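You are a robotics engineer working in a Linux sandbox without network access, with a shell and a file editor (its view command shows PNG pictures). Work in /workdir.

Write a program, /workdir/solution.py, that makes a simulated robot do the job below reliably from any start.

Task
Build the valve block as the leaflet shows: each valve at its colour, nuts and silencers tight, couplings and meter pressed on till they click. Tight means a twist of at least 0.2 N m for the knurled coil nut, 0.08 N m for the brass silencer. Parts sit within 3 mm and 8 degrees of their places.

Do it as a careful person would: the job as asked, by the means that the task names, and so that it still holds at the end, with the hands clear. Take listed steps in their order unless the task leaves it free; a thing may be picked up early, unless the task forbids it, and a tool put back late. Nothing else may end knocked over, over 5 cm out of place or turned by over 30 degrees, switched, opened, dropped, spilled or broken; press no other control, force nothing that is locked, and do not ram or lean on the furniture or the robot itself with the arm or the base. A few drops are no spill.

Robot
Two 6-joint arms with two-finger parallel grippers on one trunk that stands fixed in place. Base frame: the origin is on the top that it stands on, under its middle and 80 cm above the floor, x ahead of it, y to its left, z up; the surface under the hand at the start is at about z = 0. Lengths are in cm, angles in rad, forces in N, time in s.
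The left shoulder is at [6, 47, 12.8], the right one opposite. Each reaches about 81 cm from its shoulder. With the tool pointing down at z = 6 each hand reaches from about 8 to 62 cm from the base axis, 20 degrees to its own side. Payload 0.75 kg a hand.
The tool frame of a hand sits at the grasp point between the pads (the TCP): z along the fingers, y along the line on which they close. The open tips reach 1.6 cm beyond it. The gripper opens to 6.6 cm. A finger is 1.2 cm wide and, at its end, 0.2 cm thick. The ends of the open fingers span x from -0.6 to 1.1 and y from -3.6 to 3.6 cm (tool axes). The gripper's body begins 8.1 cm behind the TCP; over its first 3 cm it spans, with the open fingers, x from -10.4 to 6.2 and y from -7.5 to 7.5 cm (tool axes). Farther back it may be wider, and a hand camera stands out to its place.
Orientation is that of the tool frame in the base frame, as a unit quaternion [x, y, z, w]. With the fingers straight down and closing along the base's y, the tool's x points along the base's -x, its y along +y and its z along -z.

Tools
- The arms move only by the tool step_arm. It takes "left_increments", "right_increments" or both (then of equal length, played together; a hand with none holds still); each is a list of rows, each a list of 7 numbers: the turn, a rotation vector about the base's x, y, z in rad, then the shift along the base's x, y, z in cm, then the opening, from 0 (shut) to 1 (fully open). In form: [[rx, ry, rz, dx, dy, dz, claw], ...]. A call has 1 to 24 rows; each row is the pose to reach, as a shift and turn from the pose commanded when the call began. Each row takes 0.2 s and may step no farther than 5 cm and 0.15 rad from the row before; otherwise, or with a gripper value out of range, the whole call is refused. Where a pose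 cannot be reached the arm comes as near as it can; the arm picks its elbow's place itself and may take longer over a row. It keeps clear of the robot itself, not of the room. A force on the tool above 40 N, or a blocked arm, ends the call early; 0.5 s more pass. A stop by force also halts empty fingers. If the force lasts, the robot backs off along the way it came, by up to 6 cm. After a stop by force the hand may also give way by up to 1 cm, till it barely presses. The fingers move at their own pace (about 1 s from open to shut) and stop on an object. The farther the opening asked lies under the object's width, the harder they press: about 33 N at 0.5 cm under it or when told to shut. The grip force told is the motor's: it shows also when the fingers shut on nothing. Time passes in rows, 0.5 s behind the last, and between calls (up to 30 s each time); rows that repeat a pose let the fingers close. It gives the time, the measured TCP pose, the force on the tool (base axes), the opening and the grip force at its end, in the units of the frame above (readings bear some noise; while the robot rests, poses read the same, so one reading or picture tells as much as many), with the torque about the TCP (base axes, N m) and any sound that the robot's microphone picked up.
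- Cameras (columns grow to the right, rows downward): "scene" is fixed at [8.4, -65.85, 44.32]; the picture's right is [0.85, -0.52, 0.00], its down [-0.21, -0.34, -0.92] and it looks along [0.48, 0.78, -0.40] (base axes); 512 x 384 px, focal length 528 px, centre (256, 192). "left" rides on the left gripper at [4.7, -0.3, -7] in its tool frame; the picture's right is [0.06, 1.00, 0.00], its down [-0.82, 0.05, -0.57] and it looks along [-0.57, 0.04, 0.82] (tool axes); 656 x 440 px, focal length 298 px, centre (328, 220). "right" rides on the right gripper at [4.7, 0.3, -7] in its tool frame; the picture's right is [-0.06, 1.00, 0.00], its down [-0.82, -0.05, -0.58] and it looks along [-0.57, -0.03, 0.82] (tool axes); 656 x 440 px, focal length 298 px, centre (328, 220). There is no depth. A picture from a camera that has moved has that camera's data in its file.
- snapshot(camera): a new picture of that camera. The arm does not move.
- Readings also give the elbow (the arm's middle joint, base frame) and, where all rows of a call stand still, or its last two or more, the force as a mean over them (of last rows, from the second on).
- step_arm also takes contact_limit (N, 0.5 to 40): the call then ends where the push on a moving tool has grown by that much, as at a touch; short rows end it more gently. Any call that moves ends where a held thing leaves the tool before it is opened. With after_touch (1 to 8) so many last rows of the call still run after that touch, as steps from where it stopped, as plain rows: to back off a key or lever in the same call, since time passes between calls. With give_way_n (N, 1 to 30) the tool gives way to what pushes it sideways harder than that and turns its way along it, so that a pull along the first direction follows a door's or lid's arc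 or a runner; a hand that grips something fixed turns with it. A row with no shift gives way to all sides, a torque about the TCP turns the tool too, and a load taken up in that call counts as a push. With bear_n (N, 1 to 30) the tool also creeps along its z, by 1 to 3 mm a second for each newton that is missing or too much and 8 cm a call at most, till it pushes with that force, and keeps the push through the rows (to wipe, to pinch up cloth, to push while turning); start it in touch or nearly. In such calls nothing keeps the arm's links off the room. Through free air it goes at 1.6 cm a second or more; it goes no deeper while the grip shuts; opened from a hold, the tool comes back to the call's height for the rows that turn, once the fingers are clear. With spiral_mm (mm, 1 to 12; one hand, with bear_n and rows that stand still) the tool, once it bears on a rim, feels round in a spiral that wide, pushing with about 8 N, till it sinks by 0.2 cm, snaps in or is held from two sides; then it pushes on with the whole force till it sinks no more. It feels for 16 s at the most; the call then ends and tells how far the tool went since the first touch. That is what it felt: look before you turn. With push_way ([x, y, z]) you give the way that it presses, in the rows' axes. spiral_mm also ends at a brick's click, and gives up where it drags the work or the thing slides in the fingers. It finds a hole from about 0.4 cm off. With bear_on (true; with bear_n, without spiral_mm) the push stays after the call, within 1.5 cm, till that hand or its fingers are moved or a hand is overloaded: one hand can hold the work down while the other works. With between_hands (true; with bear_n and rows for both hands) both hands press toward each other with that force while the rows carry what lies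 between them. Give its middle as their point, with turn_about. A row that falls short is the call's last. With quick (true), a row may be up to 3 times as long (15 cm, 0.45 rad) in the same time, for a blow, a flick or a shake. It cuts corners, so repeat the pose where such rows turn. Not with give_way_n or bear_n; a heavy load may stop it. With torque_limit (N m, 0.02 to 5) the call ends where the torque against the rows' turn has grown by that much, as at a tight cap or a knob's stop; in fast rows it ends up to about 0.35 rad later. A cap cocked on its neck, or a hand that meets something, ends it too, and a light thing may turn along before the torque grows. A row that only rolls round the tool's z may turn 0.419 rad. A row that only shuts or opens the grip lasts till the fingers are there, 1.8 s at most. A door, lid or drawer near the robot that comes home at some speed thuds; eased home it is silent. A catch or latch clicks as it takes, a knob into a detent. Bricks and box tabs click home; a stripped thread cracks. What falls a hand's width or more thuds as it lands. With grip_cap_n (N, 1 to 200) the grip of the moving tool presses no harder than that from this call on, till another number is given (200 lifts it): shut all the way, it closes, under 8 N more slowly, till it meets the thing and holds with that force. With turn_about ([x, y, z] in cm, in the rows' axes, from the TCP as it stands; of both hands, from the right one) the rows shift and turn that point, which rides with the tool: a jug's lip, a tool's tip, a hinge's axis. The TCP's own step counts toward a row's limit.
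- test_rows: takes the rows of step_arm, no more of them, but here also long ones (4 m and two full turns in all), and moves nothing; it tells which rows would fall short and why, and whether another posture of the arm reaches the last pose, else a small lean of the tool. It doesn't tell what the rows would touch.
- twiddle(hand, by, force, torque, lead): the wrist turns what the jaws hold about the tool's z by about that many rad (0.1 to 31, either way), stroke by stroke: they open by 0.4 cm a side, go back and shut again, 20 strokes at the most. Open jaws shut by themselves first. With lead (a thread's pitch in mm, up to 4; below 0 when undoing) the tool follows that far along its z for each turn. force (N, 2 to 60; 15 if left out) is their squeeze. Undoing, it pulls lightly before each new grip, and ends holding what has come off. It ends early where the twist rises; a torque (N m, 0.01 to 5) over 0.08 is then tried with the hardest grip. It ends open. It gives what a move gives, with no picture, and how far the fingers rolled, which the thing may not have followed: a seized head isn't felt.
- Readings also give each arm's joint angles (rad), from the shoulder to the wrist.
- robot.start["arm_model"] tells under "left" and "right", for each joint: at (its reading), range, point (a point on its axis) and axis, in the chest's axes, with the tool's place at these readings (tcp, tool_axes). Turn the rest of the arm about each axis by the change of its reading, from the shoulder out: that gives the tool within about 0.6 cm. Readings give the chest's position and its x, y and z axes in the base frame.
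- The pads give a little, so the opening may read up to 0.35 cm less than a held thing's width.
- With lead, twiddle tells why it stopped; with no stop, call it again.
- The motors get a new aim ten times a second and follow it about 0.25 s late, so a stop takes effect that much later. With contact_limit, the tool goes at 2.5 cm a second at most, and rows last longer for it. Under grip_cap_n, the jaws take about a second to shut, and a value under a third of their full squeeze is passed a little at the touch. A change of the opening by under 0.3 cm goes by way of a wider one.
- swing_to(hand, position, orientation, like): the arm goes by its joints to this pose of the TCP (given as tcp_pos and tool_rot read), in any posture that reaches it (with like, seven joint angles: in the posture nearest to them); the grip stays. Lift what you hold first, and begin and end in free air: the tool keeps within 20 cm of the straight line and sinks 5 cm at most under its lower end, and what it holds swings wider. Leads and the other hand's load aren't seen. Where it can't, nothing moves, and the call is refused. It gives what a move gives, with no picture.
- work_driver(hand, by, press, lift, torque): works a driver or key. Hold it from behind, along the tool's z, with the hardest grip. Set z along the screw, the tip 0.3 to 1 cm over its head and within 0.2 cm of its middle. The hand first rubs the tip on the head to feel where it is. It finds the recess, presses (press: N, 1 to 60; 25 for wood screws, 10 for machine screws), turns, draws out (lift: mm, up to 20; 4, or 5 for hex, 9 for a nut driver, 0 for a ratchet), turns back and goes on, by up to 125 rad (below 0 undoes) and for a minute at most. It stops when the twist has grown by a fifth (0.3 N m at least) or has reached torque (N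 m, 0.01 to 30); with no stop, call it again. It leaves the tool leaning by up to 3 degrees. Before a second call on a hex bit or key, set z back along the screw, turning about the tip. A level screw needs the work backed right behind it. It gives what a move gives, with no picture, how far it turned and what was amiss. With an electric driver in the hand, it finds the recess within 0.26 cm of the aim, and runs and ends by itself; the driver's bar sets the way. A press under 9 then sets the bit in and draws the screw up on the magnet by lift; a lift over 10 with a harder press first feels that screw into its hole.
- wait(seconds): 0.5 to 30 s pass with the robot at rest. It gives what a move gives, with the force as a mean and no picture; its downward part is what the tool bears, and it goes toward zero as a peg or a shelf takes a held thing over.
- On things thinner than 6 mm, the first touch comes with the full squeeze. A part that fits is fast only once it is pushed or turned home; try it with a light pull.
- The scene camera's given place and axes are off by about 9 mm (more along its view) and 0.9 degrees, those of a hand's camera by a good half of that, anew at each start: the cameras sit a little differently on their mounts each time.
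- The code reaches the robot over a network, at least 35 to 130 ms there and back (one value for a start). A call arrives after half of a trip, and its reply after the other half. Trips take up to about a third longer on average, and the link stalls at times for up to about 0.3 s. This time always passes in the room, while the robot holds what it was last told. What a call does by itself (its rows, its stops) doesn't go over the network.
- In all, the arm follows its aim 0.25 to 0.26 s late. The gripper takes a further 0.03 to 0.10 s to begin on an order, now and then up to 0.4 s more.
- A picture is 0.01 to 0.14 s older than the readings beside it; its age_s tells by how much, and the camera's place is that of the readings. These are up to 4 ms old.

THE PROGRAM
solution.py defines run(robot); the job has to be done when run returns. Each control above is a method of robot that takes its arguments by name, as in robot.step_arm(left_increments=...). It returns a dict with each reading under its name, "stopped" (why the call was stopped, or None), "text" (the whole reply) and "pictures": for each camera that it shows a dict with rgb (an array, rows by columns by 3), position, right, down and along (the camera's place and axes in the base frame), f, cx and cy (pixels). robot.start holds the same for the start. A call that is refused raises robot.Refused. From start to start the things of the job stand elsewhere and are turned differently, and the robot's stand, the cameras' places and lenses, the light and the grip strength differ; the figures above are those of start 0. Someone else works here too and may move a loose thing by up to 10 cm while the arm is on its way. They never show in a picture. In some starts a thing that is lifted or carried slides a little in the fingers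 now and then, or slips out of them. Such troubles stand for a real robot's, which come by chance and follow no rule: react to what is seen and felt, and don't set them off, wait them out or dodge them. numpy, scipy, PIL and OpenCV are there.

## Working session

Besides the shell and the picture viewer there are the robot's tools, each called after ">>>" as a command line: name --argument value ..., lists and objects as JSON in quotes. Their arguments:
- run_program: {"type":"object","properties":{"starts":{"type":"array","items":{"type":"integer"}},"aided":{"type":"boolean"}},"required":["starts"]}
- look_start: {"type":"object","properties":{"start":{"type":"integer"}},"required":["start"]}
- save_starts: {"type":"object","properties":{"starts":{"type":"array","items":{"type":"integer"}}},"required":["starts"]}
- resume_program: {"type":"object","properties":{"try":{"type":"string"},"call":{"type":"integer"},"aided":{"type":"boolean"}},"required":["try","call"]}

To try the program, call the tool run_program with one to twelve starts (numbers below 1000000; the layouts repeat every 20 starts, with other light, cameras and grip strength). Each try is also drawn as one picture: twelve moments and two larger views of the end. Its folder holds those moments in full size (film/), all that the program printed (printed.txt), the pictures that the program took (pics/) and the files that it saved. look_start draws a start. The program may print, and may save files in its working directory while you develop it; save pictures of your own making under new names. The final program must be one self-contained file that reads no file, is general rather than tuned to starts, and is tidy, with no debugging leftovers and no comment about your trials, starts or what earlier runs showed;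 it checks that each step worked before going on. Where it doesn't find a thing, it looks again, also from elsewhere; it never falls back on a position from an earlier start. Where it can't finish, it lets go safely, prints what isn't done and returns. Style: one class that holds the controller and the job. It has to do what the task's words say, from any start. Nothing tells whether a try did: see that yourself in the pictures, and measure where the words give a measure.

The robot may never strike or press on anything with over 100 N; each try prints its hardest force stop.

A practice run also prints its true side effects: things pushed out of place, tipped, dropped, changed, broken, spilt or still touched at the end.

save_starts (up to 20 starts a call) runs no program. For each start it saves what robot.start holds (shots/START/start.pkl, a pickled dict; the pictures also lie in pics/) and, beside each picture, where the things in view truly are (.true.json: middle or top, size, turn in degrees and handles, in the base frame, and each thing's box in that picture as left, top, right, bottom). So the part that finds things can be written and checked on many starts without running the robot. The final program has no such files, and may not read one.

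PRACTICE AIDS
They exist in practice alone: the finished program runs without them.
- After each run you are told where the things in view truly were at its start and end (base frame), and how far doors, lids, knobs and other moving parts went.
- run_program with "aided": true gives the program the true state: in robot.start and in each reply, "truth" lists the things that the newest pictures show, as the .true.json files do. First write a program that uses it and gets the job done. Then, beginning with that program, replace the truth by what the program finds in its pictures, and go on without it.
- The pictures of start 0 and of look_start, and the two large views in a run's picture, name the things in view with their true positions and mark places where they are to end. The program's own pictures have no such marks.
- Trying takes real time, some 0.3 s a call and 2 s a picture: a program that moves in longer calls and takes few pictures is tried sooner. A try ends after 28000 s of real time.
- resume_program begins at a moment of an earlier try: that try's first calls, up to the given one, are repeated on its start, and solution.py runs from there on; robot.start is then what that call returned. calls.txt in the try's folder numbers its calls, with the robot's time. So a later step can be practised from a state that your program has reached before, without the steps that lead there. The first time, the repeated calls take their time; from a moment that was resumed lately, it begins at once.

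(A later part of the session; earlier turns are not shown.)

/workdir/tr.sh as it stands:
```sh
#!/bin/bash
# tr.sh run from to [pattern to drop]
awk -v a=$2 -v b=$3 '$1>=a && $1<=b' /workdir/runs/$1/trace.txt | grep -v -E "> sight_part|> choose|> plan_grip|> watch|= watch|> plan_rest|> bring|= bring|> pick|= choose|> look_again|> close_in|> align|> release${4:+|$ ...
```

View /tmp/a.png

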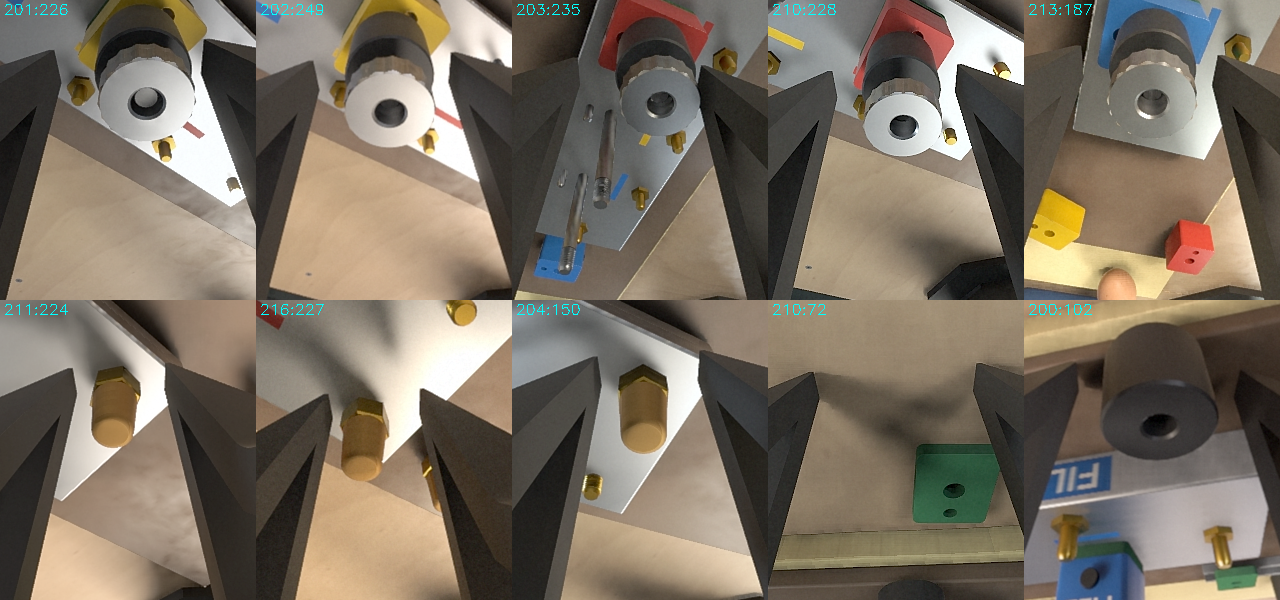

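```bash
cd /workdir; grep -n CHECKPOINT runs/017_start{206,204,211,216}/trace.txt | awk '{print $1,$2,$5}' | tr '\n' ';'; echo; ./tr.sh 017_start206 100 226 "= close_in|> regrip" | cut -c1-150 | awk '!/step r [1346] </ || /Mz 0.[1-9]/'
```

```text
runs/017_start206/trace.txt:300: 47 c17;runs/017_start206/trace.txt:359: 74 c12;runs/017_start206/trace.txt:426: 104 c15;runs/017_start204/trace.txt:274: 48 c15;runs/017_start204/trace.txt:993: 379 c16;runs/017_start211/trace.txt:238: 49 c12;runs/017_start211/trace.txt:316: 87 c13;runs/017_start211/trace.txt:367: 106 c14;runs/017_start211/trace.txt:422: 127 c17;runs/017_start211/trace.txt:476: 148 c15;runs/017_start216/trace.txt:251: 48 c12;runs/017_start216/trace.txt:364: 103 c13;runs/017_start216/trace.txt:417: 123 c14;runs/017_start216/trace.txt:469: 143 c17;runs/017_start216/trace.txt:521: 162 c16;
 100 142.4 held <0.35 -0.02 2.70 y15 t0.0> part at <-4.57 6.01 0.71 y-15 t2.7> drift [ 0. 0.04 -0.08] TRUE [30.4, -4.1, 6.6] y-110.0 t2 foot 0.70
 100 142.4 = start_on_peg True [1.1s]
 100 142.4 > press_home right coupling@(-4.6, 6.0, 0.3)
 101 144.8 step r 8 {'bear_n': 10} <-4.23 5.93 3.02 y-0 t3.1> F [-1.2, -4.0, 10.6] Mz 0.01 w 1.4 q6 1.05/1.05 ['heard: snap']
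 101 144.8 = press_home True 
 103 149.2 step r 8 <-4.25 5.87 6.92 y-0 t2.1> F [1.3, 1.7, -5.0] Mz -0.03 w 2.92 q6 1.05/1.05 
 103 149.2 > inspect right coupling@(-4.6, 6.0, 0.3)
 104 149.2 note inspect 0.55 <-4.60 6.00 0.34 y-0 t0.0>
 104 149.2 = inspect <-4.60 6.00 0.34 y-0 t0.0> 
 104 149.2 = fill True [1.9s]
 104 149.2 PRINT coupling fitted
 104 149.2 > fill silencer@(1.1, -11.8, 0)
 104 149.2 CHECKPOINT c15 104
 104 149.2 = plan_grip {cost=0.01 hand=right grip=<0.04 -0.03 2.75 y-30 t0.0> direct=True width=1.60 opening=3.60} 
 105 152.9 step r 14 <-2.90 -28.02 6.47 y18 t0.7> F [0.3, 0.2, 3.0] Mz -0.03 w 3.6 q6 0.02/0.02 
 106 152.9 = sight_part {pose=<-3.24 -28.17 -2.19 y49 t1.1> score=0.55 count=70.10 level=-2.20 merit=0.54} 
 106 152.9 = plan_grip {cost=0.04 hand=right grip=<0.04 -0.03 2.75 y-30 t0.0> direct=True width=1.60 opening=3.60} 
 110 157.3 note close 0.61 <-3.31 -28.16 -2.20 y52 t0.8>
 112 160.4 = pick (right, True) [1.2s]
 112 160.4 > start_on_peg right silencer@(1.1, -11.8, 0)
 113 163.0 step r 10 <0.98 -11.84 11.48 y-0 t0.6> F [-5.4, -5.5, -3.1] Mz 0.01 w 1.37 q6 0.71/0.72 
 114 163.0 held <0.09 -0.00 2.87 y-33 t0.0> part at <0.90 -11.87 8.58 y33 t0.5> drift [ 0.01 0. -0.02] TRUE [32.5, -29.5, 3.8] y-90.0 t0 foot -2.20
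 120 168.2 held <-0.02 -0.01 2.87 y-33 t0.0> part at <1.08 -11.78 1.23 y33 t0.2> drift [-0.05 0.04 0.05] TRUE [32.5, -29.5, 3.8] y-90.0 t0 foot -2.20
 121 174.5 step r 2 {'bear_n': 6, 'spiral_mm': 3} <0.94 -11.89 3.31 y-0 t1.8> F [-0.3, -0.5, 1.5] Mz 0.04 w 1.4 q6 0.71/0.71 row 2 : it sank and bears
 122 174.5 held <-0.01 -0.04 2.87 y-33 t0.0> part at <1.15 -11.83 0.38 y33 t1.9> drift [ 0.12 0.05 -0.05] TRUE [32.5, -29.5, 3.8] y-90.0 t0 foot -2.20
 122 174.5 = start_on_peg True 
 122 174.5 > screw_home right silencer@(1.1, -11.8, 0)
 123 177.3 step r 8 {'torque_limit': 0.084} <0.97 -11.72 3.24 y-122 t1.4> F [-3.0, -3.2, -4.1] Mz 0.07 w 1.4 q6 2.86/2.85 
 123 177.3 > wind_back right silencer@(1.1, -11.8, 0) 0.34
 126 184.2 step r 14 <0.96 -11.79 6.04 y-157 t1.0> F [-5.6, -4.0, -1.8] Mz -0.05 w 2.99 q6 -2.84/-2.85 
 133 189.2 note close 0.59 <1.11 -11.80 0.34 y32 t0.4>
 135 196.7 step r 20 {'torque_limit': 0.084} <0.98 -11.79 2.97 y-123 t1.0> F [-4.3, -4.2, -0.3] Mz 0.03 w 1.4 q6 2.86/2.85 
 135 196.7 > wind_back right silencer@(1.1, -11.8, 0) 0.26
 138 203.7 step r 14 <1.03 -11.78 6.52 y-157 t1.5> F [-4.9, -4.9, -0.5] Mz 0.0 w 3.02 q6 -2.84/-2.85 
 143 206.4 note close 0.60 <1.19 -11.77 0.26 y5 t0.7>
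 145 214.6 step r 19 {'torque_limit': 0.084} <1.03 -11.78 2.83 y-123 t0.8> F [-2.6, -2.1, 0.1] Mz 0.05 w 1.4 q6 2.86/2.85 
 145 214.6 > wind_back right silencer@(1.1, -11.8, 0) 0.18
 148 220.7 step r 14 <0.86 -12.02 5.80 y-158 t0.3> F [-5.5, -4.2, -0.8] Mz -0.03 w 3.02 q6 -2.83/-2.85 
 152 222.7 note close 0.56 <1.27 -11.74 0.18 y26 t0.5>
 154 231.5 step r 24 {'torque_limit': 0.084} <1.06 -11.86 2.77 y-67 t2.4> F [-1.5, -2.6, -0.6] Mz 0.04 w 1.4 q6 1.88/1.87 
 155 233.5 step r 5 {'torque_limit': 0.084} <1.00 -11.92 2.81 y-103 t1.5> F [0.2, 0.4, 1.4] Mz -0.12 w 1.4 q6 2.51/2.51 row 4 : the torque grew by the
 155 233.5 > tighten right 0.08
 156 235.1 step r 5 <0.99 -11.90 2.80 y-104 t1.7> F [3.0, 3.7, 2.5] Mz 0.17 w 1.4 q6 2.53/2.57 
 156 235.1 = tighten False 
 156 235.1 > wind_back right silencer@(1.1, -11.8, 0) 0.10
 159 242.1 step r 14 <1.14 -11.74 5.42 y-155 t1.9> F [6.2, 6.8, 0.0] Mz 0.0 w 2.99 q6 -2.85/-2.85 
 163 244.1 note close 0.57 <1.24 -11.77 0.10 y32 t0.6>
 167 245.9 note close 0.56 <1.26 -11.75 0.10 y33 t1.0>
 169 248.3 step r 24 {'torque_limit': 0.084} <1.13 -11.70 2.72 y-158 t0.4> F [-0.1, 1.2, 2.1] Mz -0.16 w 1.4 q6 -2.82/-2.82 row 2 : the torque grew by
 169 248.3 > tighten right 0.08
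 170 249.8 step r 5 <1.14 -11.69 2.73 y-159 t0.4> F [-0.6, -0.9, 1.1] Mz 0.16 w 1.4 q6 -2.80/-2.76 
 170 249.8 = tighten False 
 171 256.4 step r 24 {'torque_limit': 0.084} <1.37 -12.35 2.94 y-66 t1.5> F [1.1, -2.3, 9.9] Mz 0.24 w 1.37 q6 1.82/1.88 
 172 258.0 step r 5 {'torque_limit': 0.084} <1.07 -11.78 2.92 y-121 t0.9> F [-0.8, -1.4, 7.9] Mz 0.21 w 1.37 q6 2.80/2.85 
 172 258.0 > wind_back right silencer@(1.1, -11.8, 0) 0.02
 175 264.9 step r 14 <1.21 -11.54 5.34 y-156 t0.5> F [6.9, 5.9, -1.3] Mz 0.05 w 2.99 q6 -2.85/-2.85 
 180 267.9 note close 0.53 <1.00 -11.85 0.03 y30 t6.5>
 182 270.3 step r 24 {'torque_limit': 0.084} <0.94 -11.72 2.74 y-159 t0.1> F [-0.6, 0.1, 2.6] Mz -0.16 w 1.44 q6 -2.81/-2.81 row 2 : the torque grew b
 182 270.3 > tighten right 0.08
 183 271.9 step r 5 <0.95 -11.71 2.75 y-160 t0.1> F [0.2, -1.2, 0.6] Mz 0.16 w 1.44 q6 -2.79/-2.75 
 183 271.9 = tighten False 
 184 278.4 step r 24 {'torque_limit': 0.084} <1.15 -12.22 2.94 y-75 t1.2> F [-1.7, -3.8, 10.1] Mz 0.14 w 1.4 q6 1.99/2.05 
 185 280.6 step r 4 {'torque_limit': 0.084} <1.04 -11.64 2.93 y-120 t0.5> F [3.7, 2.7, 7.4] Mz 0.22 w 1.37 q6 2.79/2.85 
 185 280.6 > wind_back right silencer@(1.1, -11.8, 0) 0
 188 287.6 step r 14 <1.07 -11.62 5.25 y-155 t0.1> F [7.5, 5.8, -0.7] Mz 0.07 w 2.99 q6 -2.87/-2.85 
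 192 289.6 note close 0.55 <1.17 -11.70 0.00 y30 t0.8>
 194 291.9 step r 24 {'torque_limit': 0.084} <0.93 -11.70 2.70 y-157 t0.3> F [1.4, 0.9, 2.4] Mz -0.15 w 1.44 q6 -2.84/-2.84 row 2 : the torque grew by
 194 291.9 > tighten right 0.08
 195 293.5 step r 5 <0.94 -11.69 2.71 y-158 t0.3> F [3.5, 2.9, 2.4] Mz 0.2 w 1.44 q6 -2.81/-2.78 
 195 293.5 = tighten False 
 196 302.0 step r 24 {'torque_limit': 0.084} <1.16 -12.33 2.96 y-65 t1.0> F [1.2, -3.6, 11.0] Mz 0.32 w 1.37 q6 1.81/1.88 
 197 303.6 step r 5 {'torque_limit': 0.084} <0.86 -11.79 2.92 y-121 t0.8> F [1.1, 0.4, 6.5] Mz 0.19 w 1.37 q6 2.80/2.85 
 197 303.6 > wind_back right silencer@(1.1, -11.8, 0) 0
 200 310.8 step r 14 <1.02 -11.57 5.18 y-156 t0.2> F [7.9, 6.0, 0.6] Mz 0.03 w 2.99 q6 -2.86/-2.85 
 203 312.9 note close 0.54 <1.03 -11.68 0.00 y33 t1.3>
 205 315.1 step r 24 {'torque_limit': 0.084} <0.99 -11.62 2.70 y-158 t0.3> F [1.1, 1.3, 3.2] Mz -0.15 w 1.44 q6 -2.82/-2.82 row 2 : the torque grew by
 205 315.1 > tighten right 0.08
 206 316.6 step r 5 <1.00 -11.62 2.71 y-159 t0.3> F [-1.1, -1.1, 0.4] Mz 0.22 w 1.44 q6 -2.79/-2.76 
 206 316.6 = tighten False 
 207 323.2 step r 24 {'torque_limit': 0.084} <1.13 -12.21 2.92 y-65 t0.7> F [1.8, -2.0, 7.9] Mz 0.25 w 1.37 q6 1.83/1.88 
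 208 324.8 step r 5 {'torque_limit': 0.084} <0.92 -11.68 2.90 y-120 t0.3> F [-0.6, -1.6, 5.2] Mz 0.2 w 1.37 q6 2.80/2.85 
 208 324.8 > wind_back right silencer@(1.1, -11.8, 0) 0
 211 331.8 step r 14 <1.09 -11.44 5.14 y-156 t0.5> F [5.0, 4.5, -2.0] Mz 0.0 w 2.99 q6 -2.85/-2.85 
 215 333.9 note close 0.53 <1.08 -11.67 0.00 y29 t1.2>
 217 336.3 step r 24 {'torque_limit': 0.084} <0.86 -11.64 2.71 y-158 t0.1> F [-0.1, 0.3, 3.0] Mz -0.11 w 1.44 q6 -2.82/-2.82 row 2 : the torque grew b
 217 336.3 > tighten right 0.08
 218 337.9 step r 5 <0.87 -11.63 2.73 y-159 t0.2> F [-3.1, -3.5, 0.9] Mz 0.15 w 1.44 q6 -2.80/-2.76 
 219 339.4 step r 5 <0.90 -11.61 2.72 y-162 t0.3> F [-1.5, -0.5, 0.5] Mz 0.17 w 1.44 q6 -2.74/-2.70 
 219 339.4 = tighten True 
 219 339.4 = screw_home True [2.5s]
 221 343.0 step r 8 <0.96 -11.55 7.86 y-163 t0.2> F [1.0, 1.4, -4.4] Mz -0.02 w 2.92 q6 -2.72/-2.70 
 221 343.0 > inspect right silencer@(1.1, -11.8, 0)
 223 343.0 note inspect 0.55 <1.10 -11.80 0.05 y41 t0.0>
 223 343.0 = inspect <1.10 -11.80 0.05 y41 t0.0> 
 223 343.0 = fill True [4.5s]
 223 343.0 PRINT silencer fitted
 223 343.0 > park right
 224 348.7 step r 24 <-8.97 -24.64 20.09 y50 t1.2> F [4.8, 3.0, 2.6] Mz 0.01 w 2.92 q6 -0.28/-0.27 
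 225 350.9 step r 8 <-13.44 -28.30 21.36 y0 t1.1> F [4.1, 2.4, 2.6] Mz -0.01 w 2.92 q6 0.54/0.56 
 225 350.9 PRINT The valve block is built.
```

```bash
cd /workdir; ./tr.sh 017_start204 120 380 "= close_in|> regrip|> park|> wind" | cut -c1-150 | awk '!/step [lr] ([1346]|1[0-9]|[789]) </ || /Mz 0.[1-9]/' | head -110
```

```text
 124 196.4 note close 0.35 <0.75 -11.96 -0.00 y14 t0.8>
 129 199.9 note close 0.71 <0.44 -12.12 -0.00 y25 t0.6>
 132 201.9 note close 0.69 <0.39 -12.11 -0.00 y25 t1.8>
 134 204.9 step r 24 {'torque_limit': 0.084} <0.14 -12.00 2.84 y176 t0.1> F [0.1, -0.4, 0.5] Mz -0.1 w 1.41 q6 -2.33/-2.33 row 4 : the torque grew by 
 134 204.9 > tighten right 0.08
 135 206.5 step r 5 <0.13 -11.99 2.84 y174 t0.0> F [-0.8, -1.4, -0.2] Mz 0.07 w 1.41 q6 -2.30/-2.27 
 136 208.1 step r 5 <0.12 -11.96 2.84 y171 t0.0> F [-1.6, -1.8, -0.9] Mz 0.11 w 1.41 q6 -2.25/-2.21 
 137 209.7 step r 5 <0.12 -11.94 2.85 y167 t0.2> F [0.8, 0.7, -0.9] Mz 0.05 w 1.41 q6 -2.18/-2.15 
 138 211.2 step r 5 <0.10 -11.89 2.83 y164 t0.2> F [-0.6, -0.6, -0.3] Mz 0.06 w 1.41 q6 -2.12/-2.09 
 138 211.2 = tighten False 
 139 221.8 step r 24 {'torque_limit': 0.084} <0.22 -11.95 3.04 y-108 t0.9> F [5.6, 3.0, 6.0] Mz 0.08 w 1.38 q6 2.61/2.65 
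 140 222.6 step r 1 {'torque_limit': 0.084} <0.32 -11.84 3.05 y-120 t0.6> F [6.1, 4.4, 8.0] Mz 0.05 w 1.35 q6 2.81/2.85 
 150 233.0 note close 0.23 <0.74 -11.97 -0.01 y8 t1.1>
 150 233.0 ! close_in Setback("it isn't between the fingers")
 150 233.0 ! regrip Setback("it isn't between the fingers")
 150 233.0 ! wind_back Setback("it isn't between the fingers")
 150 233.0 ! screw_home Setback("it isn't between the fingers")
 150 233.0 PRINT silencer: it isn't between the fingers
 150 233.0 > let_go silencer@(1.1, -11.8, 0) True
 152 236.7 > return_to silencer@(1.1, -11.8, 0)
 153 242.2 step r 24 <1.18 -11.69 10.41 y67 t1.5> F [-7.0, -4.4, -1.8] Mz 0.01 w 3.06 q6 -0.42/-0.42 
 154 245.0 > inspect right silencer@(1.1, -11.8, 0)
 155 245.0 note inspect 0.04 <1.10 -11.80 0.03 y40 t0.0>
 155 245.0 > search silencer
 169 258.8 step l 5 <-15.47 38.87 18.08 y1 t0.9> F [-2.8, 5.4, -3.3] Mz -0.01 w 6.6 q6 0.96/0.98 
 171 260.5 step l 5 <-4.37 42.25 18.53 y1 t0.6> F [-5.3, 3.9, -3.6] Mz 0.01 w 6.6 q6 0.58/0.58 
 180 266.8 > take_stock (view157, view159, view161, view163, view165, view167, ..12)
 180 266.8 = sight_part {pose=<0.66 -25.84 -2.16 y41 t3.3> score=0.64 count=40.30 level=-2.20 merit=0.64} 
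 180 266.8 = sight_part {pose=<26.14 54.41 -4.49 y0 t0.3> score=0.30 count=26.80 level=-4.50 merit=0.11} 
 180 266.8 = sight_part {pose=<9.67 -44.20 -3.10 y16 t0.0> score=0.10 count=56.20 level=-3.10 merit=0.02} 
 180 266.8 = sight_part {pose=<25.22 61.20 -4.49 y22 t0.9> score=0.39 count=27.80 level=-4.50 merit=0.11} 
 180 266.8 = sight_part {pose=<-0.38 59.58 -4.49 y20 t0.5> score=0.35 count=40.30 level=-4.50 merit=0.06} 
 180 266.8 = sight_part {pose=<28.47 62.21 -4.50 y40 t0.5> score=0.29 count=24.20 level=-4.50 merit=0.07} 
 180 266.8 = sight_part {pose=<28.84 67.48 -4.49 y38 t0.7> score=0.33 count=24.50 level=-4.50 merit=0.07} 
 180 266.8 = sight_part {pose=<5.77 18.26 -2.19 y1 t0.7> score=0.76 count=179.00 level=-2.20 merit=0.76} 
 180 266.8 = sight_part {pose=<4.55 50.26 -4.45 y-6 t3.6> score=0.39 count=119.00 level=-4.50 merit=0.32} 
 180 266.8 = sight_part {pose=<18.90 22.37 -3.01 y-2 t7.4> score=0.29 count=103.50 level=-3.10 merit=0.19} 
 180 266.8 = sight_part {pose=<20.07 -8.87 -3.06 y9 t3.3> score=0.24 count=102.00 level=-3.10 merit=0.13} 
 180 266.8 = sight_part {pose=<17.47 -20.48 -3.01 y2 t7.2> score=0.26 count=118.00 level=-3.10 merit=0.16} 
 180 266.8 = sight_part {pose=<31.34 -8.12 -3.09 y-0 t1.4> score=0.22 count=87.00 level=-3.10 merit=0.06} 
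 180 266.8 = sight_part {pose=<12.93 -27.37 -2.19 y3 t0.6> score=0.26 count=145.00 level=-2.20 merit=0.12} 
 180 266.8 = sight_part {pose=<13.37 -15.25 -2.15 y-3 t3.6> score=0.19 count=145.00 level=-2.20 merit=0.10} 
 180 266.8 = sight_part {pose=<12.09 -20.56 -2.08 y0 t8.9> score=0.21 count=154.00 level=-2.20 merit=0.11} 
 180 266.8 = sight_part {pose=<26.19 54.04 -4.17 y-23 t22.5> score=0.48 count=26.10 level=-4.50 merit=0.20} 
 180 266.8 = sight_part {pose=<9.35 -44.74 -2.36 y57 t52.3> score=0.17 count=56.60 level=-3.10 merit=0.06} 
 180 266.8 = sight_part {pose=<25.07 61.26 -4.27 y19 t14.5> score=0.41 count=26.50 level=-4.50 merit=0.14} 
 180 266.8 = sight_part {pose=<0.21 59.85 -3.78 y-179 t50.7> score=0.41 count=46.00 level=-4.50 merit=0.22} 
 180 266.8 = sight_part {pose=<29.61 62.79 -3.80 y-159 t49.6> score=0.47 count=21.10 level=-4.50 merit=0.18} 
 180 266.8 = sight_part {pose=<30.27 66.52 -3.58 y119 t88.5> score=0.42 count=22.00 level=-4.50 merit=0.21} 
 180 266.8 = sight_part {pose=<30.02 55.04 -3.56 y93 t92.2> score=0.59 count=22.00 level=-4.50 merit=0.54} 
 180 266.8 = sight_part {pose=<29.61 62.79 -3.80 y-159 t49.6> score=0.47 count=21.10 level=-4.50 merit=0.18} 
 180 266.8 stock meter <5.75 18.27 -2.20 y0 t0.0> 0.76 -2.2
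 180 266.8 stock silencer <0.58 -25.88 -2.20 y41 t0.0> 0.64 -2.2
 180 266.8 stock silencer <30.02 55.04 -3.56 y93 t92.2> 0.54 -4.5
 180 266.8 = plan_grip {cost=8.26 hand=left grip=<-0.90 0.47 2.39 y-27 t60.0> direct=False width=1.60 opening=3.60} 
 181 276.6 step l 22 <28.91 60.97 0.96 y78 t34.7> F [-15.2, -3.2, 1.2] Mz -0.11 w 3.6 q6 1.07/1.08 
 186 284.2 = sight_part {pose=<17.59 56.71 -3.77 y-73 t51.1> score=0.37 count=54.60 level=-4.50 merit=0.16} 
 186 284.2 ! look_again Setback('it is no longer where it was seen')
 186 284.2 ! pick Setback('it is no longer where it was seen')
 186 284.2 ! bring Setback('it is no longer where it was seen')
 186 284.2 PRINT silencer: it is no longer where it was seen
 186 284.2 > let_go silencer@(1.1, -11.8, 0) False
 188 287.5 step l 5 <24.42 59.39 16.70 y-60 t9.4> F [-14.4, -0.8, -6.1] Mz 0.09 w 6.6 q6 -1.06/-1.07 
 188 287.5 > return_to silencer@(1.1, -11.8, 0)
 190 293.7 > inspect right silencer@(1.1, -11.8, 0)
 191 293.7 note inspect 0.11 <1.10 -11.80 -0.28 y39 t0.0>
 191 293.7 > search silencer
 194 297.4 step r 5 <-3.82 -21.34 18.10 y1 t1.0> F [-6.0, -2.4, -3.4] Mz 0.0 w 6.6 q6 0.58/0.58 
 205 307.7 step l 5 <-15.49 38.78 18.24 y0 t1.1> F [-3.7, 4.2, -3.6] Mz -0.02 w 6.6 q6 0.96/0.97 
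 207 309.4 step l 5 <-4.38 42.49 18.50 y1 t0.5> F [-6.2, 3.2, -3.5] Mz -0.01 w 6.6 q6 0.57/0.57 
 216 315.7 > take_stock (view193, view195, view197, view199, view201, view203, ..12)
 216 315.7 = sight_part {pose=<0.74 -25.89 -2.15 y46 t4.3> score=0.65 count=39.60 level=-2.20 merit=0.65} 
 216 315.7 = sight_part {pose=<24.97 55.33 -4.49 y1 t0.6> score=0.35 count=27.10 level=-4.50 merit=0.09} 
 216 315.7 = sight_part {pose=<10.22 -44.15 -3.10 y22 t0.1> score=0.11 count=53.90 level=-3.10 merit=0.02} 
 216 315.7 = sight_part {pose=<-0.42 59.56 -4.49 y24 t0.9> score=0.35 count=41.30 level=-4.50 merit=0.07} 
 216 315.7 = sight_part {pose=<24.15 60.73 -4.49 y35 t0.2> score=0.36 count=26.80 level=-4.50 merit=0.12} 
 216 315.7 = sight_part {pose=<27.29 61.72 -4.50 y38 t0.3> score=0.32 count=24.20 level=-4.50 merit=0.08} 
 216 315.7 = sight_part {pose=<5.75 18.25 -2.19 y2 t0.5> score=0.76 count=179.00 level=-2.20 merit=0.75} 
 216 315.7 = sight_part {pose=<4.39 50.35 -4.46 y-2 t2.7> score=0.40 count=119.00 level=-4.50 merit=0.33} 
 216 315.7 = sight_part {pose=<20.35 -10.19 -3.10 y-1 t2.3> score=0.12 count=87.50 level=-3.10 merit=0.06} 
 216 315.7 = sight_part {pose=<17.46 -20.65 -3.01 y6 t6.3> score=0.27 count=118.00 level=-3.10 merit=0.16} 
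 216 315.7 = sight_part {pose=<32.37 -7.49 -3.08 y-8 t1.1> score=0.28 count=84.00 level=-3.10 merit=0.07} 
 216 315.7 = sight_part {pose=<18.97 21.56 -3.06 y1 t3.2> score=0.30 count=103.00 level=-3.10 merit=0.20} 
 216 315.7 = sight_part {pose=<12.62 -28.22 -2.19 y-2 t1.8> score=0.18 count=148.00 level=-2.20 merit=0.09} 
 216 315.7 = sight_part {pose=<13.04 -15.32 -2.19 y-11 t1.2> score=0.21 count=145.00 level=-2.20 merit=0.11} 
 216 315.7 = sight_part {pose=<11.97 -20.61 -2.11 y2 t7.3> score=0.15 count=154.00 level=-2.20 merit=0.08} 
 216 315.7 = sight_part {pose=<25.87 56.31 -3.78 y-128 t50.6> score=0.41 count=24.40 level=-4.50 merit=0.16} 
 216 315.7 = sight_part {pose=<10.22 -44.15 -3.10 y22 t0.1> score=0.11 count=53.90 level=-3.10 merit=0.02} 
 216 315.7 = sight_part {pose=<0.12 59.81 -3.79 y-177 t49.6> score=0.41 count=46.00 level=-4.50 merit=0.22} 
 216 315.7 = sight_part {pose=<23.96 60.85 -4.28 y33 t13.6> score=0.40 count=26.80 level=-4.50 merit=0.14} 
 216 315.7 = sight_part {pose=<28.62 62.27 -3.80 y-160 t49.1> score=0.40 count=22.10 level=-4.50 merit=0.16} 
 216 315.7 = sight_part {pose=<29.35 54.48 -3.60 y96 t90.1> score=0.60 count=22.00 level=-4.50 merit=0.48} 
 216 315.7 = sight_part {pose=<28.62 62.27 -3.80 y-160 t49.1> score=0.40 count=22.10 level=-4.50 merit=0.16} 
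 216 315.7 = sight_part {pose=<25.87 56.31 -3.78 y-128 t50.6> score=0.41 count=24.40 level=-4.50 merit=0.16} 
 216 315.7 = sight_part {pose=<29.35 54.48 -3.60 y96 t90.1> score=0.60 count=22.00 level=-4.50 merit=0.48} 
 216 315.7 = sight_part {pose=<10.22 -44.15 -3.10 y22 t0.1> score=0.11 count=53.90 level=-3.10 merit=0.02} 
 216 315.7 = sight_part {pose=<0.12 59.81 -3.79 y-177 t49.6> score=0.41 count=46.00 level=-4.50 merit=0.22} 
 216 315.7 = sight_part {pose=<23.96 60.85 -4.28 y33 t13.6> score=0.40 count=26.80 level=-4.50 merit=0.14} 
 216 315.7 = sight_part {pose=<28.62 62.27 -3.80 y-160 t49.1> score=0.40 count=22.10 level=-4.50 merit=0.16} 
 216 315.7 = sight_part {pose=<28.62 62.27 -3.80 y-160 t49.1> score=0.40 count=22.10 level=-4.50 merit=0.16} 
 216 315.7 stock meter <5.73 18.26 -2.20 y0 t0.0> 0.75 -2.2
 216 315.7 stock silencer <0.63 -25.92 -2.20 y46 t0.0> 0.65 -2.2
 216 315.7 stock silencer <29.35 54.48 -3.60 y96 t90.1> 0.48 -4.5
 216 315.7 = plan_grip {cost=7.76 hand=left grip=<-0.87 0.47 2.38 y-28 t60.0> direct=False width=1.60 opening=3.60} 
 217 327.6 step l 22 <28.24 59.94 1.77 y80 t33.3> F [1.9, 0.8, 3.0] Mz -0.11 w 3.6 q6 1.07/1.08 
 222 334.8 = sight_part {pose=<16.69 56.25 -3.57 y-76 t90.0> score=0.41 count=46.00 level=-4.50 merit=0.20} 
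 222 334.8 ! look_again Setback('it is no longer where it was seen')
 222 334.8 ! pick Setback('it is no longer where it was seen')
 222 334.8 ! bring Setback('it is no longer where it was seen')
 222 334.8 PRINT silencer: it is no longer where it was seen
```

```bash
cd /workdir; ls; wc -l src/*.py; cat mk.sh; cat tr.sh
```

```text
__pycache__
dev
mk.sh
pics
runs
shots
solution.py
src
start0
tools
tr.sh
   69 src/a_geo.py
  168 src/b_fit.py
   62 src/c_arm.py
  140 src/d_models.py
  176 src/e_find.py
  356 src/f_job.py
  240 src/g_stock.py
  332 src/h_work.py
 1543 total
#!/bin/bash
# usage: mk.sh [resume.pkl] [stop_at]
cd /workdir
{ cat src/*.py
  echo; echo "RESUME = $( [ -n "$1" ] && [ "$1" != - ] && echo "'/workdir/runs/$1.pkl'" || echo None )"
  echo "STOP_AT = ${2:-2400}"; echo "JOBS = ${JOBS:-dict()}"
  echo "TRACED = 'calibrate take_stock search choose look_again sight_part plan_grip plan_rest close_in pick watch release put_down refind_manifold align start_on_peg slide_home press_home regrip wind_back tighten screw_home inspect return_to bring fill let_go park'.split()"
  cat dev/wrap.py; } > solution.py
python -c "import ast;ast.parse(open('/workdir/solution.py').read())"
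#!/bin/bash
# tr.sh run from to [pattern to drop]
awk -v a=$2 -v b=$3 '$1>=a && $1<=b' /workdir/runs/$1/trace.txt | grep -v -E "> sight_part|> choose|> plan_grip|> watch|= watch|> plan_rest|> bring|= bring|> pick|= choose|> look_again|> close_in|> align|> release${4:+|$4}" | sed -E 's/ +/ /g; s/; the commanded.*//; s/stopped in row/row/; s/\((left|right) hand\)//' | cut -c1-190
```

```bash
cd /workdir; cat src/a_geo.py src/b_fit.py
```

```text
"""Builds the valve block with two soft arms that are guided by their hand cameras.

Lengths are in cm. A pose is a 4x4 matrix, a twist is [turn, shift].
"""
from collections import namedtuple
from contextlib import suppress
from functools import cache
from itertools import product
from types import SimpleNamespace

import cv2
import numpy as np
from numpy.linalg import inv, norm
from scipy.spatial import ConvexHull
from scipy.spatial.transform import Rotation

DEG = np.pi / 180
UP = np.array([0.0, 0.0, 1.0])


# ---------------------------------------------------------------- geometry

def pose(turn=(0, 0, 0), shift=(0, 0, 0)):
    """A pose from a rotation (vector or matrix) and a shift."""
    result = np.eye(4)
    turn = np.array(turn, float)
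    result[:3, :3] = turn if turn.ndim == 2 else cv2.Rodrigues(turn)[0]
    result[:3, 3] = shift
    return result


def at(x=0.0, y=0.0, z=0.0, yaw=0.0):
    return pose(UP * yaw, (x, y, z))


def apply(frame, points):
    return np.asarray(points, float) @ frame[:3, :3].T + frame[:3, 3]


def twist(start, end):
    """The turn and the shift that lead from one pose to another, in their common axes."""
    turn = Rotation.from_matrix(end[:3, :3] @ start[:3, :3].T).as_rotvec()
    return np.r_[turn, end[:3, 3] - start[:3, 3]]


def moved(frame, step):
    return pose(pose(step[:3])[:3, :3] @ frame[:3, :3], frame[:3, 3] + step[3:])


def raised(frame, height):
    return at(z=height) @ frame


def tilt_of(frame):
    return np.arccos(np.clip(frame[2, 2], -1, 1))


def yaw_of(frame):
    return np.arctan2(frame[1, 0] - frame[0, 1], frame[0, 0] + frame[1, 1])


def wrapped(angle):
    return (angle + np.pi) % (2 * np.pi) - np.pi


def pointing(place, yaw=0.0, pitch=0.0, roll=0.0):
    """A tool pose with the fingers down; a positive pitch points them away from the camera."""
    turn = Rotation.from_euler("ZYX", [yaw, -pitch, roll])
    return pose(turn.as_matrix() @ np.diag([-1.0, 1.0, -1.0]), place)


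# ---------------------------------------------------------------- outlines in pictures

# A model is a list of convex shapes. A body shows its outline and hides what is behind it,
# a face shows its rim from the front. The tint is what a shape has more of than its surroundings.
Shape = namedtuple("Shape", "points tint weight planes")
TINTS = {"any": (0, 0, 0), "red": (1, -.7, -.3), "yellow": (.5, .5, -1), "blue": (-1, 0, 1),
         "green": (-.8, 1, -.2), "brass": (.7, .3, -1), "dark": (-.4, -.4, -.4), "light": (.4, .4, .4)}


def body(*layers, tint="any", weight=1.0):
    points = np.vstack(layers)
    return Shape(points, tint, weight, np.unique(ConvexHull(points).equations.round(5), axis=0))


def face(points, tint="any", weight=1.0):
    return Shape(np.array(points, float), tint, weight, None)


def ring(radius, z, x=0.0, y=0.0, corners=28):
    angle = np.arange(corners) * 2 * np.pi / corners
    return np.c_[x + radius * np.cos(angle), y + radius * np.sin(angle), np.full(corners, z)]


def rectangle(x0, x1, y0, y1, z):
    return np.array([[x0, y0, z], [x1, y0, z], [x1, y1, z], [x0, y1, z]], float)


def placed(model, frame, weight=1.0):
    result = []
    for shape in model:
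        planes = None if shape.planes is None else shape.planes @ inv(frame)
        result.append(Shape(apply(frame, shape.points), shape.tint, shape.weight * weight, planes))
    return result


def project(view, points):
    return points[..., :2] / np.maximum(points[..., 2:], 0.3) * view.focal + view.centre


def silhouette(view, model, frame, grow=0):
    """The pixels that a model covers; frame is its pose in the camera's axes."""
    mask = np.zeros(view.image.shape[:2], np.uint8)
    for shape in model:
        points = apply(frame, shape.points)
        if points[:, 2].max() > 1:
            cv2.fillConvexPoly(mask, cv2.convexHull(project(view, points).round().astype(np.int32)), 1)
    return cv2.dilate(mask, np.ones((2 * grow + 1,) * 2)) > 0


def behind(planes, eye, points):
    """Which points a convex body hides from the eye."""
    start = planes[:, :3] @ eye + planes[:, 3] - 0.02
    rate = (points - eye) @ planes[:, :3].T + 1e-12
    enter = np.where(rate < 0, -start / rate, 0).max(1)
    leave = np.where(rate > 0, -start / rate, 1).min(1)
    return (enter < leave) & (enter < 0.993)


def outline(view, model, frame, hidden=None):
    """Points on a model's visible edges, with their normals in the picture, tints and weights."""
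    eye = inv(frame)[:3, 3]
    rows = [np.zeros((0, 10))]
    for index, shape in enumerate(model):
        corners = shape.points
        seen = apply(frame, corners)
        if shape.weight == 0 or seen[:, 2].min() < 1:
            continue
        if shape.planes is None:
            normal = np.cross(corners[1] - corners[0], corners[2] - corners[1])
            if normal @ (eye - corners[0]) < 0.15 * norm(normal) * norm(eye - corners[0]):
                continue
        pixels = project(view, seen)
        first = cv2.convexHull(pixels.astype(np.float32), returnPoints=False).ravel()
        second = np.roll(first, -1)
        lengths = norm(pixels[second] - pixels[first], axis=1)
        ends = np.r_[0, np.cumsum(lengths)]
        along = np.arange(1.5, ends[-1], max(3, ends[-1] / 250))
        side = np.searchsorted(ends, along) - 1
        a, b = first[side], second[side]
        share = (along - ends[side]) / lengths[side]
        share = share * seen[a, 2] / (share * seen[a, 2] + (1 - share) * seen[b, 2])
        points = corners[a] + share[:, None] * (corners[b] - corners[a])
        normals = (pixels[b] - pixels[a])[:, ::-1] * [1, -1] / lengths[side, None]
        normals *= np.sign(np.sum(normals * (pixels[a] - pixels.mean(0)), 1))[:, None]
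        rows.append(np.c_[points, normals, np.tile([*TINTS[shape.tint], shape.weight, index], (len(a), 1))])
    rows = np.vstack(rows)
    pixels = project(view, apply(frame, rows[:, :3])).round().astype(int)
    inside = np.all((pixels > 3) & (pixels < np.array(view.image.shape[1::-1]) - 4), 1)
    if hidden is not None:
        inside[inside] = ~hidden[pixels[inside, 1], pixels[inside, 0]]
    rows = rows[inside]
    for index, shape in enumerate(model):
        if shape.planes is not None:
            rows = rows[~behind(shape.planes, eye, rows[:, :3]) | (rows[:, 9] == index)]
    return SimpleNamespace(points=rows[:, :3], normals=rows[:, 3:5], tints=rows[:, 5:8],
                           weights=rows[:, 8], shapes=rows[:, 9].astype(int))


def edge_strength(drops, tints):
    """How well the drops in colour from inside to outside suit each edge's tint."""
    return np.where(tints.any(1)[:, None], np.einsum("nsc,nc->ns", drops, tints),
                    0.6 * np.sqrt(np.einsum("nsc,nsc->ns", drops, drops)))


def nearest_edges(view, pixels, normals, tints, reach):
    """How far along each normal the best edge lies, and how strong it is."""
    steps = np.arange(-reach - 1, reach + 1.01, 0.5)
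    profile = 0
    for aside in (-1, 0, 1):
        grid = pixels[:, None] + steps[:, None] * normals[:, None] + aside * (normals[:, ::-1] * [1, -1])[:, None]
        profile = profile + cv2.remap(view.image, grid.astype(np.float32), None, cv2.INTER_LINEAR,
                                      borderMode=cv2.BORDER_REPLICATE) / 3
    drop, steps = profile[:, :-2] - profile[:, 2:], steps[1:-1]
    strength = edge_strength(drop, tints)
    middle = strength[:, 1:-1]
    merit = np.where((middle >= strength[:, 2:]) & (middle > strength[:, :-2]),
                     middle * np.exp(-0.8 * (steps[1:-1] / reach) ** 2), -1)
    best, every = merit.argmax(1) + 1, np.arange(len(pixels))
    before, peak, after = (strength[every, best + k] for k in (-1, 0, 1))
    shift = np.clip(0.5 * (before - after) / np.minimum(before - 2 * peak + after, -1e-6), -0.5, 0.5)
    return steps[best] + 0.5 * shift, np.where(merit.max(1) > 0, peak, 0)


def fit(sights, model, guess, spread, reaches=(10, 6, 4, 3, 2), start=None, axes=np.eye(4)):
    """Moves a model till its edges lie on those of the pictures.

    A sight is (view, pose of the guess's parent frame in the camera, mask of hidden pixels).
    The spread says how far the pose may lie from the guess, as a twist in axes that ride with the model.
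    """
    frame = guess if start is None else start
    scaled = np.kron(np.eye(2), axes[:3, :3].T)
    scaled[3:, :3] = axes[:3, :3].T @ np.cross(np.eye(3), axes[:3, 3]).T
    scaled /= np.array(spread)[:, None]
    prior = scaled.T @ scaled
    result = SimpleNamespace(pose=frame, score=0.0, count=0, information=prior, edges=[])
    for reach in reaches:
        found = []
        for view, parent, hidden in sights:
            edges = outline(view, model, parent @ frame, hidden)
            if len(edges.points):
                pixels = project(view, apply(parent @ frame, edges.points))
                shift, strength = nearest_edges(view, pixels, edges.normals, edges.tints, reach)
                edges.goal = np.sum(pixels * edges.normals, 1) + shift
                edges.sharp = np.clip((strength - 1.5) / 5, 0, 1)
                found.append((view, parent, edges))
        if not found:
            return result
        for step in range(4):
            information, pull = prior.copy(), prior @ twist(np.eye(4), inv(frame) @ guess)
            for view, parent, edges in found:
                seen = apply(parent @ frame, edges.points)
                edges.miss = edges.goal - np.sum(project(view, seen) * edges.normals, 1)
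                slope = np.c_[edges.normals, -np.sum(edges.normals * seen[:, :2], 1) / seen[:, 2]]
                slope = slope * view.focal / seen[:, 2:] @ (parent @ frame)[:3, :3]
                slope = np.c_[np.cross(edges.points, slope), slope]
                trust = edges.weights * edges.sharp / (1 + (edges.miss / max(0.6, reach / (1.5 + step))) ** 2) ** 2
                information += slope.T @ (slope * trust[:, None])
                pull += slope.T @ (trust * edges.miss)
            change = np.linalg.solve(information, pull)
            frame = frame @ pose(change[:3], change[3:])
    result.edges = [edges for _, _, edges in found]
    weights = np.concatenate([edges.weights for edges in result.edges])
    hits = np.concatenate([edges.sharp / (1 + (edges.miss / 1.1) ** 4) for edges in result.edges])
    result.pose, result.information, result.count = frame, information, weights.sum()
    result.score = weights @ hits / (weights.sum() + 5)
    return result
```

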